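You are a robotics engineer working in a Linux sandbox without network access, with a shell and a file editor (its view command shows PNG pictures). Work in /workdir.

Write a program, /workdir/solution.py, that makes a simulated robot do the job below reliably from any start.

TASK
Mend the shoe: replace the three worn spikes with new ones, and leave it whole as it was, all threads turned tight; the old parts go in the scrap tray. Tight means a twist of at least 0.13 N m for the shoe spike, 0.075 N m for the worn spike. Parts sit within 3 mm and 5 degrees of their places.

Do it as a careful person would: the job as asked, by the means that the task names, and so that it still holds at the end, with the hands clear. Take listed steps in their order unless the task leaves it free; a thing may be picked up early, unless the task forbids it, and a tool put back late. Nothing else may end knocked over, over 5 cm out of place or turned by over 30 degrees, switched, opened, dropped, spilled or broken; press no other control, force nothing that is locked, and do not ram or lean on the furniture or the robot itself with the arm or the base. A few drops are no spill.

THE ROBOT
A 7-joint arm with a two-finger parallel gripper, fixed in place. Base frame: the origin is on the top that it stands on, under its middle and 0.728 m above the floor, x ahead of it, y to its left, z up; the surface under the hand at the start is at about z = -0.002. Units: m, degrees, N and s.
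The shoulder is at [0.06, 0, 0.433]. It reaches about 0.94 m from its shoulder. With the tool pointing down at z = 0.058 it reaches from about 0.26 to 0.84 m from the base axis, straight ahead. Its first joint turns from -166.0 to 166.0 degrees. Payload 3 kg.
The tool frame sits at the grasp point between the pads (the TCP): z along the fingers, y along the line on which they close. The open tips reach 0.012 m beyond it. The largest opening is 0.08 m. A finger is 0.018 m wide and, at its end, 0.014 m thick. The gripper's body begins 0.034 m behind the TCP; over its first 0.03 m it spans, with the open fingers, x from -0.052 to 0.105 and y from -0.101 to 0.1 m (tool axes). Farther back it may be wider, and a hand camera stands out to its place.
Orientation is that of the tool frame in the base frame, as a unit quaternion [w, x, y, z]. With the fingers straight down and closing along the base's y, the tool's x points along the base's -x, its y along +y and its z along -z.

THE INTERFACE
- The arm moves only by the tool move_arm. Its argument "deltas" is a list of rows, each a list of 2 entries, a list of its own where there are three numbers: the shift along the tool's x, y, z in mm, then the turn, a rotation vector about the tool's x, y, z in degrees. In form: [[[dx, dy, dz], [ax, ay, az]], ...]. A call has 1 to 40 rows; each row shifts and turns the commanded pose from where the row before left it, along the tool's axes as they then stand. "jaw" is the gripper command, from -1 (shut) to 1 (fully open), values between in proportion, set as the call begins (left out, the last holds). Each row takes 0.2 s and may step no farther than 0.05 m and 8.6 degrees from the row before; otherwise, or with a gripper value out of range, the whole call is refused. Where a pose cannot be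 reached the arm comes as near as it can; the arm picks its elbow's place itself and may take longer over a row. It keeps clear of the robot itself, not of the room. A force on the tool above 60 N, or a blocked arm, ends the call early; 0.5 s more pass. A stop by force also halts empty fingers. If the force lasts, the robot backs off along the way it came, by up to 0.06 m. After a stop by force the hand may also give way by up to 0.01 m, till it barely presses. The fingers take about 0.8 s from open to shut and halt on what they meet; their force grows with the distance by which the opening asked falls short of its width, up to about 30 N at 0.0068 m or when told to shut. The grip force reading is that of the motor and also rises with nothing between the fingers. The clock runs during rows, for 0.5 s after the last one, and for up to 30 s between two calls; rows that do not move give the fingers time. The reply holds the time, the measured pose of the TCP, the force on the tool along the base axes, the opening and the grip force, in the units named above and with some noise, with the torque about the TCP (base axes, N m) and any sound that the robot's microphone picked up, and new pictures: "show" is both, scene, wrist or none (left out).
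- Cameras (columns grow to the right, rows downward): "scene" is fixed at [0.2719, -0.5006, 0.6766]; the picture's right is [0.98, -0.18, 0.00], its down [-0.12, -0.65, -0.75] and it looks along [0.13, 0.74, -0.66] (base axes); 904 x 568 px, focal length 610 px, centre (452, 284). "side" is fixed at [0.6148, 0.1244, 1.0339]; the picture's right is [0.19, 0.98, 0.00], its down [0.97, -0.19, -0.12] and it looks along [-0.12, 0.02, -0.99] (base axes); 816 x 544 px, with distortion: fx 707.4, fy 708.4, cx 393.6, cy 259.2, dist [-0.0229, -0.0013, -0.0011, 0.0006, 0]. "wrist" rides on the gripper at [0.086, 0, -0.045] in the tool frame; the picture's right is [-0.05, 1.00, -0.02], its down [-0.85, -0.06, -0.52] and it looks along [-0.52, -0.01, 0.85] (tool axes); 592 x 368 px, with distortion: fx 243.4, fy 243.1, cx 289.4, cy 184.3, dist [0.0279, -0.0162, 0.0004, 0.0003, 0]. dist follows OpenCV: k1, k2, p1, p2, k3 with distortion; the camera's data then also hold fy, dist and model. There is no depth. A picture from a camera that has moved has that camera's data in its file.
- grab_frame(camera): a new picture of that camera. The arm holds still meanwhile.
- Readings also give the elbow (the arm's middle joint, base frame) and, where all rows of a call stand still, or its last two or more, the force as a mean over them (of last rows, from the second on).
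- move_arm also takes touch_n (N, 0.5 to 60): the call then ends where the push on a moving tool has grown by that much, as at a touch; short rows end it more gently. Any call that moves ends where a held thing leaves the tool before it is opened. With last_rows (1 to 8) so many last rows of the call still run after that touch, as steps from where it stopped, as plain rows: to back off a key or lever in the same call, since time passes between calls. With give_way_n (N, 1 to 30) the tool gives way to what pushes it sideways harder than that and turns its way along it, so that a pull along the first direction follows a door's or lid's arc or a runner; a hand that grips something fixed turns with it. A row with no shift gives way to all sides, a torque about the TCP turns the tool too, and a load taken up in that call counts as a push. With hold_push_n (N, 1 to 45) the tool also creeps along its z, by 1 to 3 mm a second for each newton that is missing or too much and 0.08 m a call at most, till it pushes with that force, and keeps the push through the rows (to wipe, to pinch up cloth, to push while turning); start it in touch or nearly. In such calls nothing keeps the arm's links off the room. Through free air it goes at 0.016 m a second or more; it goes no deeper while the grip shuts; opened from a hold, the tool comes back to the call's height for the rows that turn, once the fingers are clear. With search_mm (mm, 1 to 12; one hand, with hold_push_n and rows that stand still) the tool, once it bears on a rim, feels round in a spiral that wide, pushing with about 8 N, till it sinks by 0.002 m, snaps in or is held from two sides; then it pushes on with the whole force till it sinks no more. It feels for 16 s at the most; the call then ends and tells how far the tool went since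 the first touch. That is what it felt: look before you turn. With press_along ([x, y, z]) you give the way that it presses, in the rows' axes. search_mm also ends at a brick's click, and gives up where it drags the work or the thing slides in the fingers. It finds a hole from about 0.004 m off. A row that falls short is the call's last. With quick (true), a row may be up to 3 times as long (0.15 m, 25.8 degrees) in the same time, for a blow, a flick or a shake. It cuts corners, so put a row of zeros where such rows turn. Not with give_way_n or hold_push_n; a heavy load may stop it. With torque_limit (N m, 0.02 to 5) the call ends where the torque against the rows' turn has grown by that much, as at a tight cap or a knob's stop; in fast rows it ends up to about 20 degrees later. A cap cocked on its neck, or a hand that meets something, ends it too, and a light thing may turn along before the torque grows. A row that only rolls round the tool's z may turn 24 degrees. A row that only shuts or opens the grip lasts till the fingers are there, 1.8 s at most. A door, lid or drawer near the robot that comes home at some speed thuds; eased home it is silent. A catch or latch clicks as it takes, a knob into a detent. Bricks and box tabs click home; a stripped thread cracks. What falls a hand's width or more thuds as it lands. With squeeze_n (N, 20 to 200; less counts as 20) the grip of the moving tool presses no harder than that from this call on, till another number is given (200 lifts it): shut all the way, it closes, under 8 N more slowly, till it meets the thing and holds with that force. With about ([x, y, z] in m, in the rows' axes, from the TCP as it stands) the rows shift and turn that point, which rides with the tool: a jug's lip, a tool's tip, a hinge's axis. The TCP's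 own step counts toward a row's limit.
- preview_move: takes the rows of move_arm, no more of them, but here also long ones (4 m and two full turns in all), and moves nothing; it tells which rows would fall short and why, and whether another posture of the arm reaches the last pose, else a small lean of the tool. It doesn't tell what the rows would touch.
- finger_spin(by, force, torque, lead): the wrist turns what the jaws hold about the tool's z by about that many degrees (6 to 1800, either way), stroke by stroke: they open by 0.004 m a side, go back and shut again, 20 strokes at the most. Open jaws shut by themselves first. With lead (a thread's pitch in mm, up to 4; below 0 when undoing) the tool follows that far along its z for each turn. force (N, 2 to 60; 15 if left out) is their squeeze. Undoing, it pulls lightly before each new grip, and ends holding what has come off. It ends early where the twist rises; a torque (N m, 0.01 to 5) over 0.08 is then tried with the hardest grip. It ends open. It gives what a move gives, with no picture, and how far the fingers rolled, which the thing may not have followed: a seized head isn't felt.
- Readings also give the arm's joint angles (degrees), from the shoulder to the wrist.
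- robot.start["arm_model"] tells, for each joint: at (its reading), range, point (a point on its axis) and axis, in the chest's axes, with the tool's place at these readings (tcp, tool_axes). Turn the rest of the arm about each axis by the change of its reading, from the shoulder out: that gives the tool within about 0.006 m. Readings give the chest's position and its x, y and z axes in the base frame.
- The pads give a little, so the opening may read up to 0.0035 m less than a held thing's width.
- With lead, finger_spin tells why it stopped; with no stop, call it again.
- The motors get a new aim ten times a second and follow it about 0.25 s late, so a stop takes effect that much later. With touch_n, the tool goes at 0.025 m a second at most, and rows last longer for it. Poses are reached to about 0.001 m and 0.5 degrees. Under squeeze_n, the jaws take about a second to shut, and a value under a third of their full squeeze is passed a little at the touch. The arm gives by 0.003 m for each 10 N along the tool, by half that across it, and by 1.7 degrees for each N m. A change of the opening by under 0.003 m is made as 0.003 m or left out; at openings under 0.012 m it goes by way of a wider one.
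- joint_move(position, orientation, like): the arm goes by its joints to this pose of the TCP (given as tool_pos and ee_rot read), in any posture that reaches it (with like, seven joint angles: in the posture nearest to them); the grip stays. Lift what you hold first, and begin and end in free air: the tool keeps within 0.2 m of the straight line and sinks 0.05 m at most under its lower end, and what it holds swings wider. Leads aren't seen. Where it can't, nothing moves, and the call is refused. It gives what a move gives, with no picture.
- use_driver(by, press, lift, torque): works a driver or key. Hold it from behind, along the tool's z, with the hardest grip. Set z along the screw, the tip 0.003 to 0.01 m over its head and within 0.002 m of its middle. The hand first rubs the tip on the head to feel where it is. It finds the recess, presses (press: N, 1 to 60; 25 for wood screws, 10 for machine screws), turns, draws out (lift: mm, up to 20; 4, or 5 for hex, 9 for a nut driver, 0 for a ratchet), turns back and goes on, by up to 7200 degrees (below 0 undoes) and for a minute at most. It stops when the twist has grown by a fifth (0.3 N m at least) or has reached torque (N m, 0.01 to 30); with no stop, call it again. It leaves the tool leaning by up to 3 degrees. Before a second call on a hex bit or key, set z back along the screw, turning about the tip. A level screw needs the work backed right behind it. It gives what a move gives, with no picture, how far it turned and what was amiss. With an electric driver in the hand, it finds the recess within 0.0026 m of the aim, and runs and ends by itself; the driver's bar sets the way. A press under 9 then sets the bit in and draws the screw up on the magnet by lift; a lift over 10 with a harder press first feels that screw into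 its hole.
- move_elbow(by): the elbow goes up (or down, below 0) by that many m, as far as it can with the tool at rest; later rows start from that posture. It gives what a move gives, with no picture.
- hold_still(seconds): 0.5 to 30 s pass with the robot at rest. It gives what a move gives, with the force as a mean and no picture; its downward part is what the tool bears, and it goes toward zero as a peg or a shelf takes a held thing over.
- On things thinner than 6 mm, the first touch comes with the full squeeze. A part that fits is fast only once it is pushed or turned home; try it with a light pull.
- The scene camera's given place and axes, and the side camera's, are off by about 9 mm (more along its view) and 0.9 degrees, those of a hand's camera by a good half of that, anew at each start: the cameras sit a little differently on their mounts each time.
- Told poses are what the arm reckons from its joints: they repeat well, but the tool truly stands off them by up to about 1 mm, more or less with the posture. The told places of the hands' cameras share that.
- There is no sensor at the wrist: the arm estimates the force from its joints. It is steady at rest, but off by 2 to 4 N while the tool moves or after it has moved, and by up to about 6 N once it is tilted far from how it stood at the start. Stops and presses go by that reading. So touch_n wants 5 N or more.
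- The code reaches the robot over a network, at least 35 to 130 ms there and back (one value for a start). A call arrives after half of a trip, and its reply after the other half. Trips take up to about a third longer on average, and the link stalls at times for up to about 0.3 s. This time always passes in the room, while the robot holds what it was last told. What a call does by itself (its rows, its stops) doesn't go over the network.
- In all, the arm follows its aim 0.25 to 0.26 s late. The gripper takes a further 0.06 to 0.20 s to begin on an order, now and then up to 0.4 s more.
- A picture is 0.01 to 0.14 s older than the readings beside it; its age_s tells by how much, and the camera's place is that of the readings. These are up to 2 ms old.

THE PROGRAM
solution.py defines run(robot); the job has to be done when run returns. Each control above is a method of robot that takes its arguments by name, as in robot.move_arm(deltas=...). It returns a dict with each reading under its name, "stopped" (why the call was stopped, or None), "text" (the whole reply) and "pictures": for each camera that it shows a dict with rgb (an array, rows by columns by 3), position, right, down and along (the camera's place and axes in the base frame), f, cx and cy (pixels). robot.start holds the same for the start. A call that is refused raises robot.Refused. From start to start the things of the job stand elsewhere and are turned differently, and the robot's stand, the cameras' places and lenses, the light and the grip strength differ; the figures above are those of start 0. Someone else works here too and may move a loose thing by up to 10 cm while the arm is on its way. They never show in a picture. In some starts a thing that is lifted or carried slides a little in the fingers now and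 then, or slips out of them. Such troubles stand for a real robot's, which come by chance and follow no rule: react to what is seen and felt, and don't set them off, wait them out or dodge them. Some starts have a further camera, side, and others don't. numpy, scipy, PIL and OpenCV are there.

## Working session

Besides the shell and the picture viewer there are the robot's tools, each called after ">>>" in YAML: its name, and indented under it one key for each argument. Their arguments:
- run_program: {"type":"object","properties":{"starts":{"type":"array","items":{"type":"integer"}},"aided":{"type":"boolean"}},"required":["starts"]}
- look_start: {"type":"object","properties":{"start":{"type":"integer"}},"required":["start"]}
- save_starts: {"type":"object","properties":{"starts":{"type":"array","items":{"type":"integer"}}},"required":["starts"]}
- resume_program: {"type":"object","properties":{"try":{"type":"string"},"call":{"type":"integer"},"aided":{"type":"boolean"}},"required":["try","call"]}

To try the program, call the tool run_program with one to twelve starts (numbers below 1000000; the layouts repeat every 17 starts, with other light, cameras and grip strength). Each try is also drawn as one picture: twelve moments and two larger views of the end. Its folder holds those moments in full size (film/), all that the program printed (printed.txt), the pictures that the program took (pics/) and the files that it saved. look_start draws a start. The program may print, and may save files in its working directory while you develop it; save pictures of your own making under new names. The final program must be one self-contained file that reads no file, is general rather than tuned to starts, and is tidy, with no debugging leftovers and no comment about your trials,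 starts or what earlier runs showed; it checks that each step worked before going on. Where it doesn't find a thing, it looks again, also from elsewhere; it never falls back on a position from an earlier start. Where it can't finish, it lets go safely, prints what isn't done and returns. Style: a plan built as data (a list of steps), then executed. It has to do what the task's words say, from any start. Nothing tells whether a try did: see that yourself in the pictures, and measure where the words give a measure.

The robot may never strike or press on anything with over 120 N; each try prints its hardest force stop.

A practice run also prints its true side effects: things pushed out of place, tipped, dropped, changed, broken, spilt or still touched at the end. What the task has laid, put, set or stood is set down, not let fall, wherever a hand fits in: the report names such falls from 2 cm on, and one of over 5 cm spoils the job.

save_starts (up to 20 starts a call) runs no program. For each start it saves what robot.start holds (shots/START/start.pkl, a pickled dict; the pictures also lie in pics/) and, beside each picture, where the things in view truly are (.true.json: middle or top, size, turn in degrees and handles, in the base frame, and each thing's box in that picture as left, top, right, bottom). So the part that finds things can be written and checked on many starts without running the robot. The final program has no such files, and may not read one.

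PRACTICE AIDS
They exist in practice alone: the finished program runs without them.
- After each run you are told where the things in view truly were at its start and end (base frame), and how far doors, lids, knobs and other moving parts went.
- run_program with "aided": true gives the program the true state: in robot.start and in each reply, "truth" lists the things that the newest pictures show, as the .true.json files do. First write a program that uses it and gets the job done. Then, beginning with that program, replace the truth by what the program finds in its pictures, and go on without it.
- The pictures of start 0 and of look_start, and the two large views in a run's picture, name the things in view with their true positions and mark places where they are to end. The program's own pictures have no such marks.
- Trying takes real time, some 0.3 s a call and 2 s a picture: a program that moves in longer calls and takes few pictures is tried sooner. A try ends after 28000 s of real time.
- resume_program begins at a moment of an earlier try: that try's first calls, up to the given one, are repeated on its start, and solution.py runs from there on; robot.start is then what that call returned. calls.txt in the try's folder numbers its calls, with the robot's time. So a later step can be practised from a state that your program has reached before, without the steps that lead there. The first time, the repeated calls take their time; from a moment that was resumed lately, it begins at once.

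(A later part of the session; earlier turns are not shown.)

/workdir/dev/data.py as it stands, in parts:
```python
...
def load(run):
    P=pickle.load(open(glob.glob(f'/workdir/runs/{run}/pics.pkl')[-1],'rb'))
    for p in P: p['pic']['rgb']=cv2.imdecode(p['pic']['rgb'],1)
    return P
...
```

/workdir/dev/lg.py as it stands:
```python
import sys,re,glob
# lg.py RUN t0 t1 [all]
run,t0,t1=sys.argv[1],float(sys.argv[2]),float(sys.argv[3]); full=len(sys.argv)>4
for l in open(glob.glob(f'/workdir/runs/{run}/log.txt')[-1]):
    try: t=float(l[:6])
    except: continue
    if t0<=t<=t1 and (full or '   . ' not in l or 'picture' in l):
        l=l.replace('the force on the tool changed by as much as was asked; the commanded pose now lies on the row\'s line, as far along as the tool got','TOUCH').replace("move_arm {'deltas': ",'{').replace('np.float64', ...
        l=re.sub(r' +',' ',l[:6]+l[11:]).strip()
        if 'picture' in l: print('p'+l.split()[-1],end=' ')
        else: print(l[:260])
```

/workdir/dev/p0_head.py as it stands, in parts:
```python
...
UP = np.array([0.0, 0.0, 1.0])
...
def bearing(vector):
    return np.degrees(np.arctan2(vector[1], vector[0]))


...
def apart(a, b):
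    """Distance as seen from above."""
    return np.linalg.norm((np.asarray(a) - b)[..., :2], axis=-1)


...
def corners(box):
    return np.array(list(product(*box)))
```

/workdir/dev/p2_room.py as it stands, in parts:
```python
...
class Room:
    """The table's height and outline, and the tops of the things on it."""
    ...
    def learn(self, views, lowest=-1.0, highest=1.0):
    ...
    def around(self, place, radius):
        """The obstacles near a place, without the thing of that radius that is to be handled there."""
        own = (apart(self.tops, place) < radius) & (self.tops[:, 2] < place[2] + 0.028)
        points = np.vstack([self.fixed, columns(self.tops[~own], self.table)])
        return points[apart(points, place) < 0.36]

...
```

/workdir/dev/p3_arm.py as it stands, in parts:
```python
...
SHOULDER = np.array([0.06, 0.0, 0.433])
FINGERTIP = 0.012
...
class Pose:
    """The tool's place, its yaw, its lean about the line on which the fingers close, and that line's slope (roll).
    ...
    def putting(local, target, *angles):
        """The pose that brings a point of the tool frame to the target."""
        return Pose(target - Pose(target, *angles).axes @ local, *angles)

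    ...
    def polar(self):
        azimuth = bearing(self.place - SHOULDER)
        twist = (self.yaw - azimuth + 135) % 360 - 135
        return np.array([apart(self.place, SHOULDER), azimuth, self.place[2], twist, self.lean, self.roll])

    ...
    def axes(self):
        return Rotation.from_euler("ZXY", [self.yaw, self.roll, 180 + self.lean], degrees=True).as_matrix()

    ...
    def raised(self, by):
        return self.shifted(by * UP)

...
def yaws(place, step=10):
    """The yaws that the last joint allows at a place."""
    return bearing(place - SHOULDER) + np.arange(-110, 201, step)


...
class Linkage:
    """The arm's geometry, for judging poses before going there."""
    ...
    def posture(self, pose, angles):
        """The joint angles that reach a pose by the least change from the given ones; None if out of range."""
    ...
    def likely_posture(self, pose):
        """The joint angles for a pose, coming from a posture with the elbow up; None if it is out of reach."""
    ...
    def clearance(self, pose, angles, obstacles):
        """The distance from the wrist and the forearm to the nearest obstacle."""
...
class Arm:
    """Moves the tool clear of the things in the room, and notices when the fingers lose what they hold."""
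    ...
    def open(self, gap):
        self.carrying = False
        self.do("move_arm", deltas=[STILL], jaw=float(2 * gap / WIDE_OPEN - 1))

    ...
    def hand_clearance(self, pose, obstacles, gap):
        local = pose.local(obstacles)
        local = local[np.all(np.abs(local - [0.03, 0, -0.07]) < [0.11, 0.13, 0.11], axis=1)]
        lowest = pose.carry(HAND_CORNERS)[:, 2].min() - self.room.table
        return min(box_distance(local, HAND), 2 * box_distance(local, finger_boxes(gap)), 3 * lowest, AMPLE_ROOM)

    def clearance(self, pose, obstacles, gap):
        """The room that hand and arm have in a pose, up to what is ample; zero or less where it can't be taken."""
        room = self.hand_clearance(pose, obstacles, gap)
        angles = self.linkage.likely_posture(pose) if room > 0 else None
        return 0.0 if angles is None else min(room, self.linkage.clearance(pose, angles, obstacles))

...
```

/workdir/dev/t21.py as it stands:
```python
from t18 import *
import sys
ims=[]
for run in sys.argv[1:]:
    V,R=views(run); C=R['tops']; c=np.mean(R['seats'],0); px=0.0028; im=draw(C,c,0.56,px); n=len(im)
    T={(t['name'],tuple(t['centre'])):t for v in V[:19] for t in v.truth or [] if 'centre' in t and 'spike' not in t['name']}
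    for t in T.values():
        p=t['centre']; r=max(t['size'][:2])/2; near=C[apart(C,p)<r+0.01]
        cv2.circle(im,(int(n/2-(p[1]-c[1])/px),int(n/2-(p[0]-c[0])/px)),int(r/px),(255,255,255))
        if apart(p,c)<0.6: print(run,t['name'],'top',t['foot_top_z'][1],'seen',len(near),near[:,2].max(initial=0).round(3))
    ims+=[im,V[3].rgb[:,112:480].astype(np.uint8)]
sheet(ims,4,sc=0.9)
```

```bash
cd /workdir/dev; python lg.py 014_start2 700 800 all| cut -c1-230 | head -70; ls ../runs/014_start2 ../runs/014_start2/film; ls ../runs | tail -12
```

```text
701.9 . {10} [0.4108, -0.2219, 0.208] [42. 26. -0.] 0.0198 [0.3, 0.4, 2.1] 0.01 [-25, 12, -2, 138, -19, 52, -22]
702.7 . {1} [0.4109, -0.222, 0.2082] [42. 26. 0.] 0.0198 [0.2, 0.2, 1.9] 0.01 [-25, 12, -2, 138, -19, 52, -22]
p55 705.4 . {10} [0.4055, -0.223, 0.2087] [-28. 27. -0.] 0.0198 [-0.1, -0.4, -1.6] -0.09 [-30, 13, -7, 137, 15, 56, 14]
706.1 . {1} [0.4055, -0.2232, 0.2083] [-28. 27. -0.] 0.0198 [0.3, 0.3, -0.9] -0.04 [-30, 13, -7, 137, 15, 56, 13]
p56 708.8 . {10} [0.4021, -0.2185, 0.2087] [-100. 26. -0.] 0.0198 [0.5, -0.1, -2.7] 0.17 [-30, 5, -7, 152, 55, 34, 46]
709.5 . {1} [0.402, -0.2189, 0.2085] [-100. 26. -0.] 0.0198 [0.6, -0.1, -2.4] 0.14 [-30, 5, -7, 152, 55, 34, 46]
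p57 709.5 tray Tray(middle=array([ 0.4069, -0.2189, -0.003 ]), half=(0.05173511244356632), turn=(-15.308424880943402), shade=np.float32(-0.43416646))
709.5 ranked 11.5 [ 0.4069 -0.1916 0.0182] [-65. 0. 0.] room 0.0153
716.6 . joint_move {position: [0.41, -0.19, 0.21], orientation: [0.0, 0.73, 0.68, -0.0], like: [-28.91, 2.51, 0.02, 156.96, 0.03, 20.54, 64.95]} [0.4076, -0.1914, 0.2077] [-65. -0. 0.] 0.0198 [-0.3, -1.1, -0.8] -0.01 [-21, 2, -8, 
718.6 . {7} [0.4063, -0.1913, 0.0475] [-65. 0. -0.] 0.0195 [0.4, 0.7, -0.8] 0.0 [-28, 35, 1, 148, 11, -3, 56]
719.4 . {1} [0.4064, -0.1914, 0.0474] [-65. 0. -0.] 0.0195 [-1.4, -0.6, 0.0] -0.01 [-28, 35, 1, 148, 11, -3, 56]
p58 720.6 . {1, touch_n: 12} [0.407, -0.1915, 0.0303] [-65. 0. -0.] 0.0195 [-1.7, 0.2, 1.2] -0.09 [-28, 39, 2, 146, 11, -5, 56]
723.8 ! {23, touch_n: 6} [0.4065, -0.1912, 0.0203] [-65. -0. -0.] 0.0195 [0.7, 1.8, 0.2] 0.12 [-28, 41, 2, 145, 11, -6, 56] stopped in row 13: TOUCH
724.5 . {1} [0.4065, -0.1915, 0.0213] [-65. -0. -0.] 0.0195 [0.8, 1.7, -0.7] 0.11 [-28, 41, 2, 146, 11, -6, 56]
725.4 . {1, jaw: -0.24} [0.4065, -0.1915, 0.0213] [-65. -0. -0.] 0.0304 [0.8, 2.0, -0.6] 0.1 [-28, 41, 2, 146, 11, -6, 56]
725.4 TRUE set down W [0.407, -0.191, 0.007] est-true [-0.5 -0.5 4.3] tilt 0 yaw 131.0 0.021
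726.8 . {4} [0.406, -0.1915, 0.0513] [-65. -0. -0.] 0.0304 [0.1, 0.0, -0.5] 0.06 [-27, 35, 1, 148, 12, -3, 56]
726.8 STEP start new spike 3 in its thread
728.7 . {7} [0.4062, -0.1914, 0.2069] [-65. -0. -0.] 0.0304 [0.3, 0.6, -1.7] -0.02 [-16, 3, -13, 157, 1, 20, 64]
729.7 . {2} [0.4069, -0.1916, 0.2366] [-65. -0. -0.] 0.0304 [-0.1, -1.2, -1.3] -0.1 [-16, -3, -14, 157, -2, 26, 67]
732.7 . joint_move {position: [0.47, -0.52, 0.29], orientation: [-0.05, 0.95, 0.23, 0.22], like: [-62.85, 28.01, 6.7, 103.3, 30.61, 50.22, 75.65]} [0.469, -0.5164, 0.2886] [-101. 27. -0.] 0.0304 [-0.4, -0.4, 0.1] 0.14 [-63, 28, 7,
734.2 . {1} [0.4686, -0.5174, 0.2886] [-101. 27. -0.] 0.0304 [-0.3, 0.5, -0.2] 0.13 [-63, 28, 7, 103, 30, 50, 76]
p59 737.0 . {10} [0.4539, -0.5134, 0.2882] [-29. 26. -0.] 0.0304 [-0.2, 0.7, 0.0] 0.06 [-63, 42, 10, 77, 5, 86, 26]
737.8 . {1} [0.4539, -0.5134, 0.2881] [-29. 26. -0.] 0.0304 [-0.3, 0.7, 0.1] 0.04 [-63, 42, 10, 77, 5, 86, 26]
p60 740.4 . {10} [0.4467, -0.5264, 0.288] [43. 26. -0.] 0.0304 [0.5, -1.1, -0.3] -0.17 [-59, 41, 14, 79, -25, 84, -29]
741.2 . {1} [0.4467, -0.5264, 0.288] [43. 26. -0.] 0.0304 [0.4, -0.6, -0.6] -0.14 [-59, 41, 14, 79, -25, 84, -29]
p61 743.4 . joint_move {position: [0.46, -0.54, 0.29], orientation: [-0.2, -0.49, 0.84, -0.12], like: [-42.25, 27.04, -8.18, 106.28, -32.23, 41.98, -86.92]} [0.4554, -0.5388, 0.2887] [115. 26. -0.] 0.0304 [0.8, -0.2, -0.3] -0.23 [
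744.2 . {1} [0.4556, -0.539, 0.2884] [115. 26. -0.] 0.0304 [0.9, 0.0, -1.2] -0.23 [-42, 27, -8, 106, -32, 42, -87]
p62 747.4 . joint_move {position: [0.47, -0.53, 0.29], orientation: [0.09, 0.89, -0.39, 0.21], like: [-54.85, 23.74, 2.74, 118.71, 5.24, 11.28, -189.73]} [0.4703, -0.533, 0.2879] [185. 27. 0.] 0.0304 [-0.1, 1.0, -0.9] 0.02 [-57, 2
748.2 . {1} [0.4703, -0.5329, 0.2878] [185. 27. 0.] 0.0304 [0.0, 0.9, -1.1] 0.03 [-57, 24, 5, 119, 2, 11, -188]
p63 748.2 find_spare [ 0.5519 -0.6482 0.0041] [(array([ 0.5523, -0.6484, 0.0029]), 5)]
756.5 . {1, jaw: -0.24} [0.4703, -0.5329, 0.2878] [185. 27. 0.] 0.0304 [-0.1, 0.8, -1.1] 0.03 [-57, 24, 5, 119, 2, 11, -188]
756.5 TROUBLE start new spike 3 in its thread the hand finds no way there
756.5 STEP start new spike 3 in its thread
768.1 . {1} [0.4703, -0.5329, 0.2878] [185. 27. 0.] 0.0304 [-0.2, 1.0, -0.9] 0.03 [-57, 24, 5, 119, 2, 11, -188]
p64 771.4 . joint_move {position: [0.46, -0.54, 0.29], orientation: [-0.2, -0.49, 0.84, -0.12], like: [-42.23, 27.04, -8.18, 106.28, -32.23, 41.98, -86.92]} [0.4553, -0.5386, 0.2888] [115. 27. -0.] 0.0304 [1.9, -0.6, -0.1] -0.16 [
772.2 . {1} [0.4553, -0.5386, 0.2888] [115. 27. -0.] 0.0304 [1.6, -0.5, -0.2] -0.15 [-41, 27, -10, 106, -32, 42, -87]
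p65 774.8 . {10} [0.446, -0.526, 0.287] [43. 27. 0.] 0.0304 [-0.2, 0.4, -1.3] 0.01 [-38, 41, -15, 80, -7, 81, -38]
775.6 . {1} [0.4463, -0.526, 0.2872] [43. 27. 0.] 0.0304 [-0.2, 0.4, -1.3] 0.0 [-38, 41, -15, 80, -7, 81, -38]
p66 778.2 . {10} [0.4545, -0.5133, 0.2882] [-29. 26. 0.] 0.0304 [-2.0, 0.1, -0.9] -0.06 [-43, 43, -19, 76, 22, 88, 17]
779.0 . {1} [0.4544, -0.5133, 0.2881] [-29. 26. 0.] 0.0304 [-1.8, 0.1, -1.1] -0.05 [-43, 43, -19, 76, 22, 88, 16]
p67 781.2 . joint_move {position: [0.47, -0.52, 0.29], orientation: [-0.05, 0.95, 0.23, 0.22], like: [-62.82, 28.01, 6.7, 103.3, 30.61, 50.22, 75.65]} [0.469, -0.5171, 0.2883] [-101. 26. -0.] 0.0304 [-1.0, 2.3, 0.2] -0.03 [-63, 28
782.0 . {1} [0.4692, -0.5171, 0.2881] [-101. 26. -0.] 0.0304 [-1.1, 2.1, 0.1] -0.03 [-63, 28, 7, 103, 30, 50, 76]
p68 782.0 find_spare [ 0.5523 -0.6484 0.0029] [(array([ 0.5519, -0.6479, 0.0049]), 5)]
790.6 . {1, jaw: -0.24} [0.4692, -0.5171, 0.2882] [-101. 26. -0.] 0.0304 [-1.2, 2.3, 0.1] -0.03 [-63, 28, 7, 103, 30, 50, 76]
790.6 TROUBLE start new spike 3 in its thread the hand finds no way there
790.6 STEP start new spike 3 in its thread
../runs/014_start2:
calls.txt
film
film.png
log.txt
pics
pics.pkl
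printed.txt
room.pkl
solution.py

../runs/014_start2/film:
00_0s.png
01_27s.png
02_48s.png
03_117s.png
04_189s.png
05_236s.png
06_293s.png
07_399s.png
08_500s.png
09_672s.png
10_835s.png
11_988s.png
013_start13
013_start2
013_start4
013_start5
013_start7
014_start10
014_start13
014_start14
014_start2
014_start6
014_start7
014_start8
```

```bash
cd /workdir/dev; cat t18.py; cat tr.py; ls; cat > t22.py <<'E'
from p4_job import *
import pickle
st=pickle.load(open('../shots/2/start.pkl','rb'))
L=Linkage(st)
print(L.limits, L.points)
place=np.array([0.552,-0.648,0.013])
az=bearing(place-SHOULDER)
for tw in (0,180,-30,30):
  for lean in range(-60,61,5):
    p=Pose(place,az+tw,lean)
    a=L.likely_posture(p)
    a2=None
    for seed in ([az,70,0,50,0,40,-tw],[az,60,0,60,0,20,-tw]):
        a2=L.posture(p,np.array(seed,float))
        if a2 is not None: break
    if a is not None or a2 is not None: print(tw,lean,None if a is None else a.round(),None if a2 is None else a2.round())
E
python t22.py
```

```text
from t12 import *
def views(run,mount=None):
    P=load(run); R=pickle.load(open(glob.glob(f'/workdir/runs/{run}/room.pkl')[-1],'rb')); V=[]
    for p in P:
        l=p['last']; T=Rotation.from_quat(np.roll(l['ee_rot'],-1)).as_matrix(); gap=l['finger_gap']
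        pose=Pose(np.array(l['tool_pos']),bearing(T[:,1])-90,bearing([-T[2,2],T[2,0]]))
        v=View(p['pic'],R['mount'] if mount is None else mount,pose); v.truth=p['truth']; v.last=l
        inner=0 if l['grip_force']>10 else gap/2-0.002
        f=np.vstack([corners([(-0.012,0.012),(inner,gap/2+0.017),(0.018,)]),corners([(-0.014,0.014),(inner,gap/2+0.03),(-0.04,)])])
        for s in (1,-1): v.hide(pose.carry(f*[1,s,1]))
        V.append(v)
    return V,R
if __name__=='__main__':
    V,R=views('012_start0'); c=np.mean(R['seats'],0)
    for ring in (V[:6],V[6:14],V[14:19]):
        g={v:grain(v) for v in ring}
        cl=[edge_points(v,sorted(ring,key=lambda o:apart(o.place,v.place))[1:5],g) for v in ring]
        print([len(C) for C in cl],[int(((apart(C,c)<0.2)&(C[:,2]>c[2]+0.03)).sum()) for C in cl])
        C=relief(ring); print('  kept',((apart(C,c)<0.2)&(C[:,2]>c[2]+0.03)).sum())
    sheet([(v.rgb*(0.5+0.5*v.usable[...,None])).astype(np.uint8) for v in (V[0],V[7],V[14],V[16],V[18],V[19])],3,sc=0.8)
import json,glob,numpy as np,sys
def truth(s):
    out={}
    for f in glob.glob(f'/workdir/shots/{s}/pics/*.true.json'):
        for t in json.load(open(f))['things']:
            p=t.get('centre',t.get('top'))
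            out[(t['name'],tuple(p))]=t
    return list(out.values())
if __name__=='__main__':
  for s in map(int,sys.argv[1:]):
    T=truth(s)
    sp=[t for t in T if t['name'] in('shoe spike','worn spike')]
    on=[t for t in sp if t['centre'][2]>min(u['centre'][2] for u in sp)+0.05]
    off=[t for t in sp if t not in on]
    c=np.mean([t['centre'] for t in on],0)
    print(s,'shoe',c.round(3),len(on),'yaw',set(t['yaw'] for t in on),'z',set(tuple(t['foot_top_z']) for t in on),set(tuple(t['size']) for t in sp),'tilt',set(t['tilt'] for t in on))
    print('   loose',[(t['centre'],t['tilt'],round(np.hypot(*t['centre'][:2]),2)) for t in off])
    print('   ',[(t['name'],t.get('centre',t.get('top')),t['size']) for t in T if t not in sp])
build.py
cl.py
collect.py
data.py
ed.py
lg.py
lib0.py
lib1.py
mont.py
mounts.pkl
old
p0_head.py
p1_vis.py
p2_room.py
p3_arm.py
p4_job.py
sheet.py
t1.py
t10.py
t11.py
t12.py
t13.py
t14.py
t15.py
t16.py
t17.py
t18.py
t19.py
t2.py
t20.py
t21.py
t22.py
t3.py
t4.py
t5.py
t6.py
t7.py
t8.py
t9.py
tr.py
[[-164.  164.]
 [ -99.   99.]
 [-164.  164.]
 [   6.  174.]
 [-164.  164.]
 [ -33.  179.]
 [-209.  119.]] [[ 0.06   -0.0001  0.4329]
 [ 0.06   -0.0001  0.4329]
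 [ 0.0635  0.0519  0.7446]
 [ 0.0572 -0.0292  0.7582]
 [ 0.0331 -0.3449  0.5258]
 [ 0.0331 -0.3449  0.5258]
 [ 0.0265 -0.4326  0.4188]
 [ 0.0265 -0.4327  0.3188]]
0 -55 [-53.  93.  -0.  53.   0. -21.  -0.] [-53.  93.  -0.  53.   0. -21.   0.]
0 -50 [-53.  90.  -0.  57.   0. -16.  -0.] [-53.  90.  -0.  57.   0. -16.   0.]
0 -45 [-53.  87.  -0.  59.   0. -11.  -0.] [-53.  87.  -0.  59.  -0. -11.   0.]
0 -40 [-53.  85.  -0.  60.   0.  -4.  -0.] [-53.  85.  -0.  60.  -0.  -4.   0.]
0 -35 [-53.  84.  -0.  59.   0.   3.  -0.] [-53.  84.  -0.  59.  -0.   3.   0.]
0 -30 [-53.  83.  -0.  57.   0.  10.  -0.] [-53.  83.  -0.  57.  -0.  10.  -0.]
0 -25 [-53.  83.  -0.  54.   0.  18.  -0.] [-53.  83.  -0.  54.  -0.  18.  -0.]
0 -20 [-53.  85.  -0.  47.   0.  27.  -0.] [-53.  85.  -0.  48.  -0.  27.  -0.]
0 -15 [-53.  89.  -0.  37.   0.  38.  -0.] [-53.  89.  -0.  37.  -0.  38.  -0.]
180 15 [ -53.   89.   -0.   37.   -0.   38. -180.] [ -53.   89.    0.   37.   -0.   38. -180.]
180 20 [ -53.   85.    0.   48.   -0.   27. -180.] [ -53.   85.    0.   48.   -0.   27. -180.]
180 25 [ -53.   83.    0.   54.   -0.   18. -180.] [ -53.   83.    0.   54.   -0.   18. -180.]
180 30 [ -53.   83.    0.   57.   -0.   10. -180.] [ -53.   83.    0.   57.   -0.   10. -180.]
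180 35 [ -53.   84.    0.   59.   -0.    2. -180.] [ -53.   84.    0.   59.   -0.    3. -180.]
180 40 [ -53.   85.    0.   60.   -0.   -4. -180.] [ -53.   85.    0.   60.   -0.   -4. -180.]
180 45 [ -53.   87.    0.   59.   -0.  -11. -180.] [ -53.   87.   -0.   59.   -0.  -11. -180.]
180 50 [ -53.   90.   -0.   57.   -0.  -16. -180.] [ -53.   90.   -0.   57.   -0.  -16. -180.]
180 55 [ -53.   93.   -0.   53.   -0.  -21. -180.] [ -53.   93.   -0.   53.   -0.  -21. -180.]
-30 -50 [-26.  95. -46.  59.  -6.   3.  76.] [-25.  96. -47.  59.   1.   3.  71.]
-30 -45 [-25.  96. -45.  57.  23.   7.  49.] [-30.  91. -39.  59.  -3.   5.  66.]
-30 -40 [-29.  91. -37.  57.  16.  10.  46.] [-34.  88. -31.  57.  -6.   9.  60.]
-30 -35 [-33.  88. -31.  55.  11.  14.  44.] [-38.  86. -24.  55.  -7.  14.  54.]
-30 -30 [-38.  87. -25.  53.   8.  20.  42.] [-42.  85. -18.  53.  -7.  20.  49.]
-30 -25 [-42.  87. -19.  48.   5.  26.  39.] [-45.  86. -13.  49.  -6.  26.  44.]
-30 -20 [-45.  89. -14.  41.   3.  34.  37.] [-48.  88.  -9.  42.  -5.  34.  40.]
30 -60 [ -52.   84.   -4.   52.  115.   31. -131.] None
30 -55 [ -51.   84.   -5.   51.  107.   27. -122.] None
30 -50 [-79.  95.  46.  59.   6.   3. -76.] [-80.  96.  47.  59.  -1.   3. -71.]
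30 -45 [-80.  96.  45.  57. -23.   7. -49.] [-76.  91.  39.  59.   3.   5. -66.]
30 -40 [-76.  91.  37.  57. -16.  10. -46.] [-71.  88.  30.  57.   6.   9. -60.]
30 -35 [-72.  88.  31.  55. -11.  14. -44.] [-67.  86.  24.  55.   7.  14. -54.]
30 -30 [-68.  87.  24.  53.  -8.  20. -42.] [-64.  85.  18.  53.   7.  20. -49.]
30 -25 [-64.  87.  19.  48.  -5.  26. -39.] [-61.  86.  13.  49.   6.  26. -44.]
30 -20 [-60.  88.  14.  42.  -3.  34. -37.] [-58.  88.   9.  42.   5.  34. -40.]
```

View /workdir/runs/014_start2/film.png

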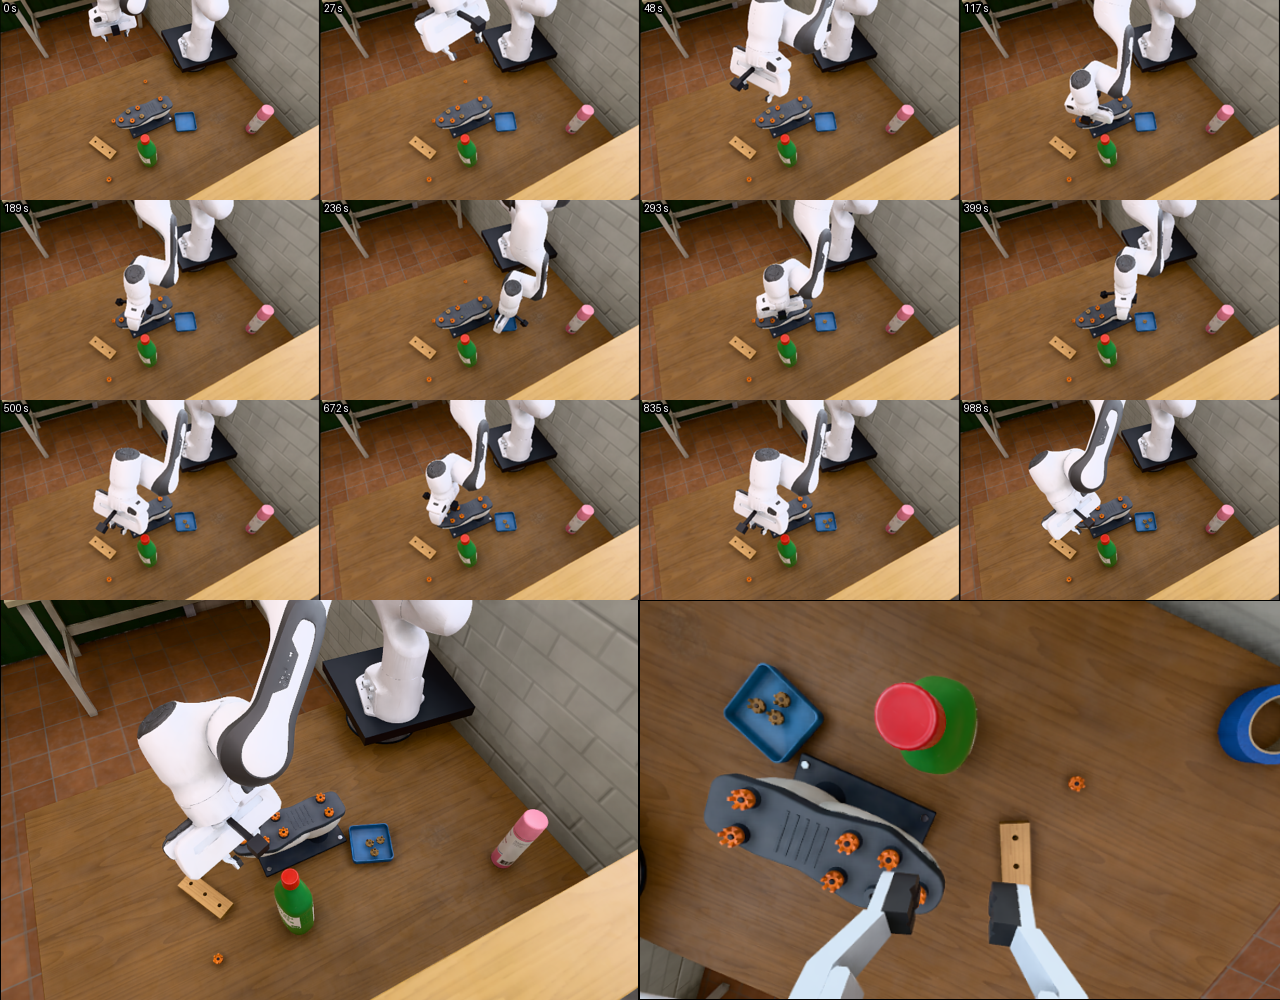

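```bash
cd /workdir/dev; python tr.py 2 6; cat > t22.py <<'E'
from p4_job import *
import pickle,sys,glob
def setup(run,s):
    st=pickle.load(open(f'../shots/{s}/start.pkl','rb'))
    class R: start=st
    room=Room([p['position'] for n,p in st['pictures'].items() if n!='wrist'])
    d=pickle.load(open(glob.glob(f'../runs/{run}/room.pkl')[-1],'rb'))
    room.tops,room.ground,room.table=d['tops'],d['ground'],d['table']; room.learn([])
    return Arm(R,room),d
if __name__=='__main__':
  arm,d=setup('014_start2',2); room=arm.room; L=arm.linkage
  place=np.array([0.552,-0.648,0.013]); obs=room.around(place,0.024)
  az=bearing(place-SHOULDER)
  for tw in (0,180,-30,30,-60,60,150,120,200):
    for lean in range(-45,46,10):
      p=Pose(place,az+tw,lean)
      a=L.likely_posture(p)
      if a is not None: print(tw,lean,a.round(),round(arm.hand_clearance(p,obs,0.03),3),round(L.clearance(p,a,obs),3))
  T=room.tops; T=T[(T[:,2]>0.15)&(apart(T,place)<0.36)]; print(T.mean(0),T.min(0),T.max(0),len(T))
E
python t22.py; python t21.py 014_start2 014_start6
```

```text
2 shoe [ 0.342 -0.424  0.131] 7 yaw {-84.0} z {(0.124, 0.138)} {(0.021, 0.021, 0.013)} tilt {0}
   loose [([0.552, -0.647, 0.003], 0, np.float64(0.85)), ([0.084, -0.332, 0.003], 0, np.float64(0.34)), ([0.274, -0.565, 0.003], 0, np.float64(0.63))]
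    [('spike scrap', [0.407, -0.219, 0.0], [0.098, 0.098])]
6 shoe [0.27  0.421 0.141] 7 yaw {-131.0} z {(0.133, 0.148)} {(0.024, 0.024, 0.015)} tilt {0}
   loose [([0.073, 0.351, 0.0], 0, np.float64(0.36)), ([0.034, 0.323, 0.0], 0, np.float64(0.32)), ([0.179, 0.266, 0.0], 0, np.float64(0.32))]
    [('spike scrap', [0.414, 0.636, -0.004], [0.108, 0.108])]
0 -45 [-53.  87.  -0.  59.   0. -11.  -0.] -0.1 -0.05
0 -35 [-53.  84.  -0.  59.   0.   3.  -0.] -0.044 -0.04
0 -25 [-53.  83.  -0.  54.   0.  18.  -0.] 0.014 -0.046
0 -15 [-53.  89.  -0.  37.   0.  38.  -0.] 0.025 -0.044
180 15 [ -53.   89.   -0.   37.   -0.   38. -180.] 0.025 -0.044
180 25 [ -53.   83.    0.   54.   -0.   18. -180.] 0.025 -0.046
180 35 [ -53.   84.    0.   59.   -0.    2. -180.] 0.023 -0.04
180 45 [ -53.   87.    0.   59.   -0.  -11. -180.] 0.015 -0.05
-30 -45 [-25.  96. -45.  57.  23.   7.  49.] -0.1 -0.049
-30 -35 [-33.  88. -31.  55.  11.  14.  44.] -0.044 -0.049
-30 -25 [-42.  87. -19.  48.   5.  26.  39.] 0.014 -0.049
30 -45 [-80.  96.  45.  57. -23.   7. -49.] -0.1 -0.033
30 -35 [-72.  88.  31.  55. -11.  14. -44.] -0.044 -0.011
30 -25 [-64.  87.  19.  48.  -5.  26. -39.] 0.0 -0.017
150 25 [ -42.   87.  -19.   48.    5.   26. -141.] 0.022 -0.049
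150 35 [ -33.   88.  -31.   55.   11.   14. -136.] 0.015 -0.049
150 45 [ -25.   96.  -45.   57.   23.    7. -131.] 0.008 -0.049
200 15 [ -56.   93.    7.   31.   -1.   42. -204.] 0.025 -0.03
200 25 [ -61.   85.   14.   52.   -4.   22. -207.] 0.023 -0.028
200 35 [-44.  85. -13.  52.  67.  19. 111.] 0.012 -0.041
200 45 [-46.  85.  -8.  50.  92.  15.  84.] 0.009 -0.02
[ 0.5262 -0.4544  0.2477] [ 0.5018 -0.4763  0.1743] [ 0.7876 -0.4234  0.251 ] 645
014_start2 toilet cleaner bottle top 0.249 seen 2474 0.251
014_start2 scrap tray top 0.017 seen 5549 0.023
014_start6 scrap tray top 0.015 seen 2807 0.019
```

View /workdir/view/m.png

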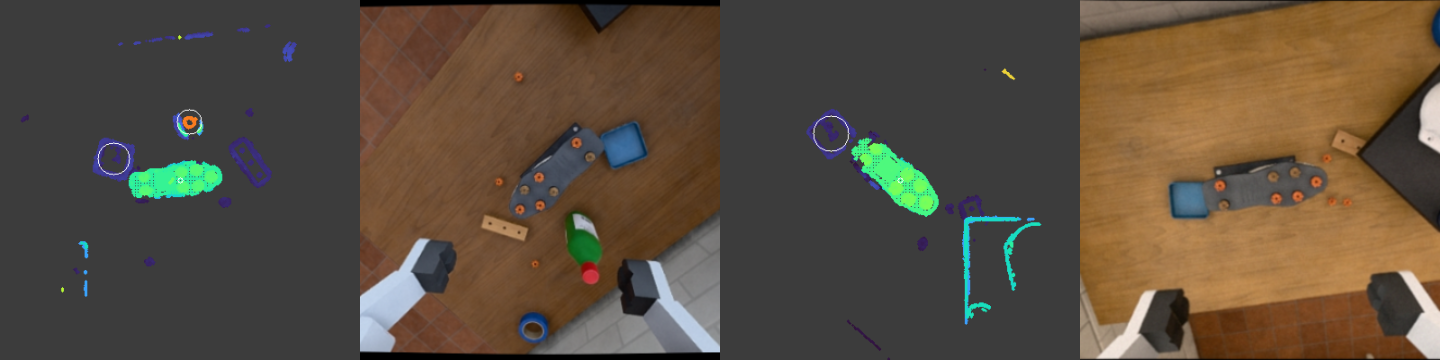

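```bash
cd /workdir/dev; cat > t23.py <<'E'
from t22 import *
import time
def tip(side,gap,angles):
    c=corners([(-0.009,0.009),(side*gap/2,side*(gap/2+0.014)),(FINGERTIP,)])
    z=(c@Pose(0*UP,*angles).axes.T)[:,2]
    return c[z<z.min()+0.001].mean(0)
for run,s,place in (('014_start6',6,[0.179,0.266,0.008]),('014_start2',2,[0.552,-0.648,0.010])):
    arm,d=setup(run,s); room=arm.room; L=arm.linkage; place=np.array(place)
    obs=room.around(place,0.026); t0=time.time(); res=[]
    for yaw,lean,roll,(side,gap) in product(yaws(place,15),range(-30,46,15),range(-45,46,15),((1,0.08),(-1,0.08),(1,0.0),(-1,0.0))):
        if roll*side>0: continue
        p=Pose.putting(tip(side,gap,(yaw,lean,roll)),place,yaw,lean,roll)
        res.append((arm.clearance(p,obs,gap),arm.clearance(p.raised(0.02),obs,gap),p.polar[3],lean,roll,side,gap))
    res.sort(key=lambda r:-round(min(r[:2]),3)+1e-5*(abs(r[3])+abs(r[4])))
    print(run,len(res),time.time()-t0)
    for r in res[:14]: print(np.round(r,4))
    print('roll 0'); 
    for r in [r for r in res if r[4]==0][:6]: print(np.round(r,4))
E
python t23.py
```

```text
014_start6 2016 2.463024854660034
[  0.008    0.0081  18.4491 -15.       0.       1.       0.08  ]
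[  0.0033   0.0059 169.3258  15.       0.      -1.       0.08  ]
[  0.0016   0.0018  23.3011 -15.       0.      -1.       0.    ]
[  0.0023   0.0059  51.3243 -30.      45.      -1.       0.08  ]
[   0.      0.   -113.72    0.      0.      1.      0.08]
[   0.        0.     -107.2574    0.        0.       -1.        0.08  ]
[   0.        0.     -110.4816    0.        0.        1.        0.    ]
[   0.        0.     -109.5397    0.        0.       -1.        0.    ]
[  0.       0.     -95.9595   0.       0.       1.       0.08  ]
[  0.       0.     -94.3061   0.       0.      -1.       0.08  ]
[  0.       0.     -95.1229   0.       0.       1.       0.    ]
[  0.       0.     -94.8828   0.       0.      -1.       0.    ]
[  0.      0.    -78.093   0.      0.      1.      0.08 ]
[  0.       0.     -81.3845   0.       0.      -1.       0.08  ]
roll 0
[  0.008    0.0081  18.4491 -15.       0.       1.       0.08  ]
[  0.0033   0.0059 169.3258  15.       0.      -1.       0.08  ]
[  0.0016   0.0018  23.3011 -15.       0.      -1.       0.    ]
[   0.      0.   -113.72    0.      0.      1.      0.08]
[   0.        0.     -107.2574    0.        0.       -1.        0.08  ]
[   0.        0.     -110.4816    0.        0.        1.        0.    ]
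014_start2 2016 20.99890446662903
[  0.025    0.025  -95.4395  30.       0.       1.       0.08  ]
[  0.025    0.025   22.3908 -30.      30.      -1.       0.08  ]
[   0.023     0.025  -111.0847   45.      -15.        1.        0.08  ]
[  0.0204   0.025   -6.934  -15.      45.      -1.       0.08  ]
[  0.0204   0.025  173.066   15.     -45.       1.       0.08  ]
[   0.0186    0.0186 -109.8872   30.       15.       -1.        0.    ]
[   0.0175    0.025  -109.6303   45.       15.       -1.        0.    ]
[  0.0167   0.0185  70.1128 -30.     -15.       1.       0.    ]
[   0.0106    0.0117 -111.3213   30.        0.        1.        0.08  ]
[  0.0097   0.0239 -36.6776   0.      45.      -1.       0.08  ]
[  0.0097   0.0239 143.3224   0.     -45.       1.       0.08  ]
[  0.0104   0.0224 -21.7089 -15.      45.      -1.       0.08  ]
[  0.0104   0.0224 158.2911  15.     -45.       1.       0.08  ]
[  0.0094   0.0235 -66.1665  15.      45.      -1.       0.08  ]
roll 0
[  0.025    0.025  -95.4395  30.       0.       1.       0.08  ]
[   0.0106    0.0117 -111.3213   30.        0.        1.        0.08  ]
[  0.0047   0.0133 -79.8012  15.       0.       1.       0.08  ]
[  0.0047   0.0133 100.1988 -15.       0.      -1.       0.08  ]
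[   0.        0.     -108.9264    0.        0.       -1.        0.08  ]
[   0.      0.   -110.17    0.      0.      1.      0.  ]
```

```bash
cd /workdir/dev; for s in 7 8 10 13 14 6; do echo == $s; python lg.py 014_start$s 120 2000 | grep -v "TRUE\|go_over\|finger_spin" | sed 's/p[0-9]* //g' | grep "ranked\|TROUBLE\|preview\|no crossing\|refused\|touch_n: 12} .*stopped\|reach" | grep -v "room 0.025" | grep -v "{8, touch_n: 12}\|{9, touch_n: 12}" | cut -c1-150; done
```

```text
== 7
488.1 ranked 5.8 [0.2484 0.7487 0.0197] [40. 0. 0.] room 0.0199
559.6 TROUBLE start new spike 2 in its thread the spike slipped out of the fingers
773.2 ranked 8.0 [0.2781 0.6984 0.0197] [55. 0. 0.] room 0.0176
== 8
204.9 ranked 1.2 [0.2816 0.7406 0.0178] [25. 0. 0.] room 0.0238
431.6 ranked 8.1 [0.2812 0.7122 0.0178] [25. 0. 0.] room 0.0169
656.5 ranked 13.5 [0.2538 0.7404 0.0178] [100. 0. 0.] room 0.0156
709.0 ranked 39.7 [0.2781 0.503 0.0136] [-80. -25. 0.] room 0.0149
726.2 ranked 1.0 [0.1123 0.5352 0.0158] [ 25. -25. 0.] room 0.0245
== 10
232.5 ranked 5.0 [0.4192 0.599 0.0156] [40. 0. 0.] room 0.0242
290.4 ranked 0.8 [0.5408 0.4263 0.0083] [30. 0. 0.] room 0.0243
504.7 ranked 10.9 [0.4332 0.5745 0.0155] [55. 0. 0.] room 0.0178
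789.5 ranked 16.1 [0.4047 0.624 0.0156] [55. 0. 0.] room 0.0158
836.0 ranked 66.6 [0.2693 0.2153 0.0109] [-61. -25. 0.] room 0.0044
== 13
213.2 joint_move refused [ 0.4111 80.6497 0.2381 113.5309 19.1663 0. ] [ 86. -1. -5. 155. -45. 25. -72.]
213.2 joint_move refused [ 0.4111 80.6497 0.2381 113.5309 19.1663 0. ] [ 86. -1. -5. 155. -45. 25. -72.]
213.2 no crossing [ 0.4111 80.6497 0.2381 113.5309 19.1663 0. ]
213.2 joint_move refused [ 0.4187 81.6514 0.2381 41.2793 19.1663 0. ] [ 88. 6. -3. 142. -15. 49. -26.]
213.2 joint_move refused [ 0.4187 81.6514 0.2381 41.2793 19.1663 0. ] [ 88. 6. -3. 142. -15. 49. -26.]
213.2 no crossing [ 0.4187 81.6514 0.2381 41.2793 19.1663 0. ]
213.2 joint_move refused [ 0.428 80.9879 0.2381 -29.3073 19.1663 0. ] [ 76. 8. 2. 139. 10. 51. 19.]
213.2 joint_move refused [ 0.428 80.9879 0.2381 -29.3073 19.1663 0. ] [ 76. 8. 2. 139. 10. 51. 19.]
213.2 no crossing [ 0.428 80.9879 0.2381 -29.3073 19.1663 0. ]
213.2 joint_move refused [ 0.4265 79.5919 0.2381 -99.1612 19.1663 0. ] [ 71. 2. 5. 150. 38. 32. 63.]
213.2 joint_move refused [ 0.4265 79.5919 0.2381 -99.1612 19.1663 0. ] [ 71. 2. 5. 150. 38. 32. 63.]
213.2 no crossing [ 0.4265 79.5919 0.2381 -99.1612 19.1663 0. ]
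213.2 joint_move refused [ 0.4179 80.1716 0.2062 25. 0. 0. ] [ 80. 5. -0. 153. -0. 22. -25.]
213.2 joint_move refused [ 0.4179 80.1716 0.2362 25. 0. 0. ] [ 80. 0. -0. 153. -0. 27. -25.]
213.2 no crossing [ 0.4179 80.1716 0.2062 25. 0. 0. ]
213.2 joint_move refused [ 0.4179 80.1716 0.2062 85. 0. 0. ] [ 80. 5. 0. 153. 0. 22. -85.]
213.2 joint_move refused [ 0.4179 80.1716 0.2362 85. 0. 0. ] [ 80. 0. 0. 153. 0. 27. -85.]
213.2 no crossing [ 0.4179 80.1716 0.2062 85. 0. 0. ]
213.2 ranked 1.3 [0.1461 0.3862 0.0183] [40. 0. 0.] room 0.0245
213.2 joint_move refused [ 0.3957 77.4349 0.2062 40. 0. 0. ] [ 77. 3. -0. 157. -0. 20. -40.]
213.2 joint_move refused [ 0.3957 77.4349 0.2362 40. 0. 0. ] [ 77. -3. -0. 157. -0. 26. -40.]
213.2 no crossing [ 0.3957 77.4349 0.2062 40. 0. 0. ]
213.2 joint_move refused [ 0.4179 80.1716 0.2062 100. 0. 0. ] [ 80. 5. 0. 153. 0. 22. -100.]
213.2 joint_move refused [ 0.4179 80.1716 0.2362 100. 0. 0. ] [ 80. 0. 0. 153. 0. 27. -100.]
213.2 no crossing [ 0.4179 80.1716 0.2062 100. 0. 0. ]
213.2 joint_move refused [ 0.4374 77.2027 0.2062 -50. 0. 0. ] [ 77. 8. -0. 149. -0. 23. 50.]
213.2 joint_move refused [ 0.4374 77.2027 0.2362 -50. 0. 0. ] [ 77. 3. -0. 149. -0. 28. 50.]
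213.2 no crossing [ 0.4374 77.2027 0.2062 -50. 0. 0. ]
213.2 joint_move refused [ 0.4179 80.1716 0.2062 70. 0. 0. ] [ 80. 5. -0. 153. 0. 22. -70.]
213.2 joint_move refused [ 0.4179 80.1716 0.2362 70. 0. 0. ] [ 80. 0. -0. 153. 0. 27. -70.]
213.2 no crossing [ 0.4179 80.1716 0.2062 70. 0. 0. ]
213.2 joint_move refused [ 0.4179 80.1716 0.2062 -65. 0. 0. ] [ 80. 5. -0. 153. -0. 22. 65.]
213.2 joint_move refused [ 0.4179 80.1716 0.2362 -65. 0. 0. ] [ 80. 0. -0. 153. -0. 27. 65.]
213.2 no crossing [ 0.4179 80.1716 0.2062 -65. 0. 0. ]
213.2 joint_move refused [ 0.4179 80.1716 0.2062 115. 0. 0. ] [ 80. 5. 0. 153. 0. 22. -115.]
213.2 joint_move refused [ 0.4179 80.1716 0.2362 115. 0. 0. ] [ 80. 0. 0. 153. 0. 27. -115.]
213.2 no crossing [ 0.4179 80.1716 0.2062 115. 0. 0. ]
213.2 joint_move refused [ 0.3997 83.421 0.2062 115. 0. 0. ] [ 83. 3. 0. 156. 0. 20. -115.]
213.2 joint_move refused [ 0.3997 83.421 0.2362 115. 0. 0. ] [ 83. -2. 0. 156. 0. 26. -115.]
213.2 no crossing [ 0.3997 83.421 0.2062 115. 0. 0. ]
213.2 joint_move refused [ 0.4179 80.1716 0.2062 40. 0. 0. ] [ 80. 5. -0. 153. -0. 22. -40.]
213.2 joint_move refused [ 0.4179 80.1716 0.2362 40. 0. 0. ] [ 80. 0. -0. 153. -0. 27. -40.]
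213.2 no crossing [ 0.4179 80.1716 0.2062 40. 0. 0. ]
213.2 joint_move refused [ 0.441 82.6272 0.2062 25. 0. 0. ] [ 83. 8. -0. 149. -0. 23. -25.]
213.2 joint_move refused [ 0.441 82.6272 0.2362 25. 0. 0. ] [ 83. 3. -0. 149. -0. 28. -25.]
213.2 no crossing [ 0.441 82.6272 0.2062 25. 0. 0. ]
213.2 joint_move refused [ 0.4179 80.1716 0.2062 10. 0. 0. ] [ 80. 5. -0. 153. -0. 22. -10.]
213.2 joint_move refused [ 0.4179 80.1716 0.2362 10. 0. 0. ] [ 80. 0. -0. 153. -0. 27. -10.]
213.2 no crossing [ 0.4179 80.1716 0.2062 10. 0. 0. ]
213.2 joint_move refused [ 0.4179 80.1716 0.2062 130. 0. 0. ] [ 80. 5. 0. 153. 0. 22. -130.]
213.2 joint_move refused [ 0.4179 80.1716 0.2362 130. 0. 0. ] [ 80. 0. 0. 153. 0. 27. -130.]
213.2 no crossing [ 0.4179 80.1716 0.2062 130. 0. 0. ]
213.2 joint_move refused [ 0.4374 77.2027 0.2062 130. 0. 0. ] [ 77. 8. 0. 149. 0. 23. -130.]
213.2 joint_move refused [ 0.4374 77.2027 0.2362 130. 0. 0. ] [ 77. 3. 0. 150. 0. 28. -130.]
213.2 no crossing [ 0.4374 77.2027 0.2062 130. 0. 0. ]
213.2 joint_move refused [ 0.4179 80.1716 0.2062 55. 0. 0. ] [ 80. 5. -0. 153. -0. 22. -55.]
213.2 joint_move refused [ 0.4179 80.1716 0.2362 55. 0. 0. ] [ 80. 0. -0. 153. -0. 27. -55.]
213.2 no crossing [ 0.4179 80.1716 0.2062 55. 0. 0. ]
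213.2 TROUBLE lay W 1 in the scratray the hand finds no way there
290.1 TROUBLE start new spike 1 in its thread the new spike is not where it was expected
317.3 ranked 13.1 [0.4368 0.5419 0.0128] [200. -5. 0.] room 0.0179
512.9 ranked 1.5 [0.116 0.4385 0.0183] [25. 0. 0.] room 0.0235
557.3 ranked 72.4 [0.6475 0.5523 0.0126] [-40. -15. 0.] room 0.0046
826.6 ranked 5.5 [0.1458 0.3873 0.0185] [40. 0. 0.] room 0.0198
== 14
215.2 ranked 5.9 [0.5008 0.6283 0.0187] [25. 0. 0.] room 0.0245
428.2 ranked 14.5 [0.4775 0.6153 0.0187] [-20. 0. 0.] room 0.0122
485.7 ranked 30.2 [0.29 0.2703 0.0143] [ 60. -20. 0.] room 0.0205
709.0 ranked 17.0 [0.5154 0.6058 0.0187] [-95. 0. 0.] room 0.0165
757.0 ranked 73.3 [0.167 0.3119 0.0149] [79. 35. 0.] room 0.0038
== 6
483.8 ranked 5.7 [0.4398 0.6517 0.0148] [160. 0. 0.] room 0.022
724.8 ranked 9.6 [0.399 0.663 0.0148] [55. 0. 0.] room 0.016
771.9 TROUBLE start new spike 3 in its thread the hand finds no way there
791.4 TROUBLE start new spike 3 in its thread the hand finds no way there
810.1 TROUBLE start new spike 3 in its thread the hand finds no way there
829.5 TROUBLE start new spike 3 in its thread the hand finds no way there
848.5 TROUBLE start new spike 3 in its thread the hand finds no way there
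867.8 TROUBLE start new spike 3 in its thread the hand finds no way there
887.2 TROUBLE start new spike 3 in its thread the hand finds no way there
906.2 TROUBLE start new spike 3 in its thread the hand finds no way there
```

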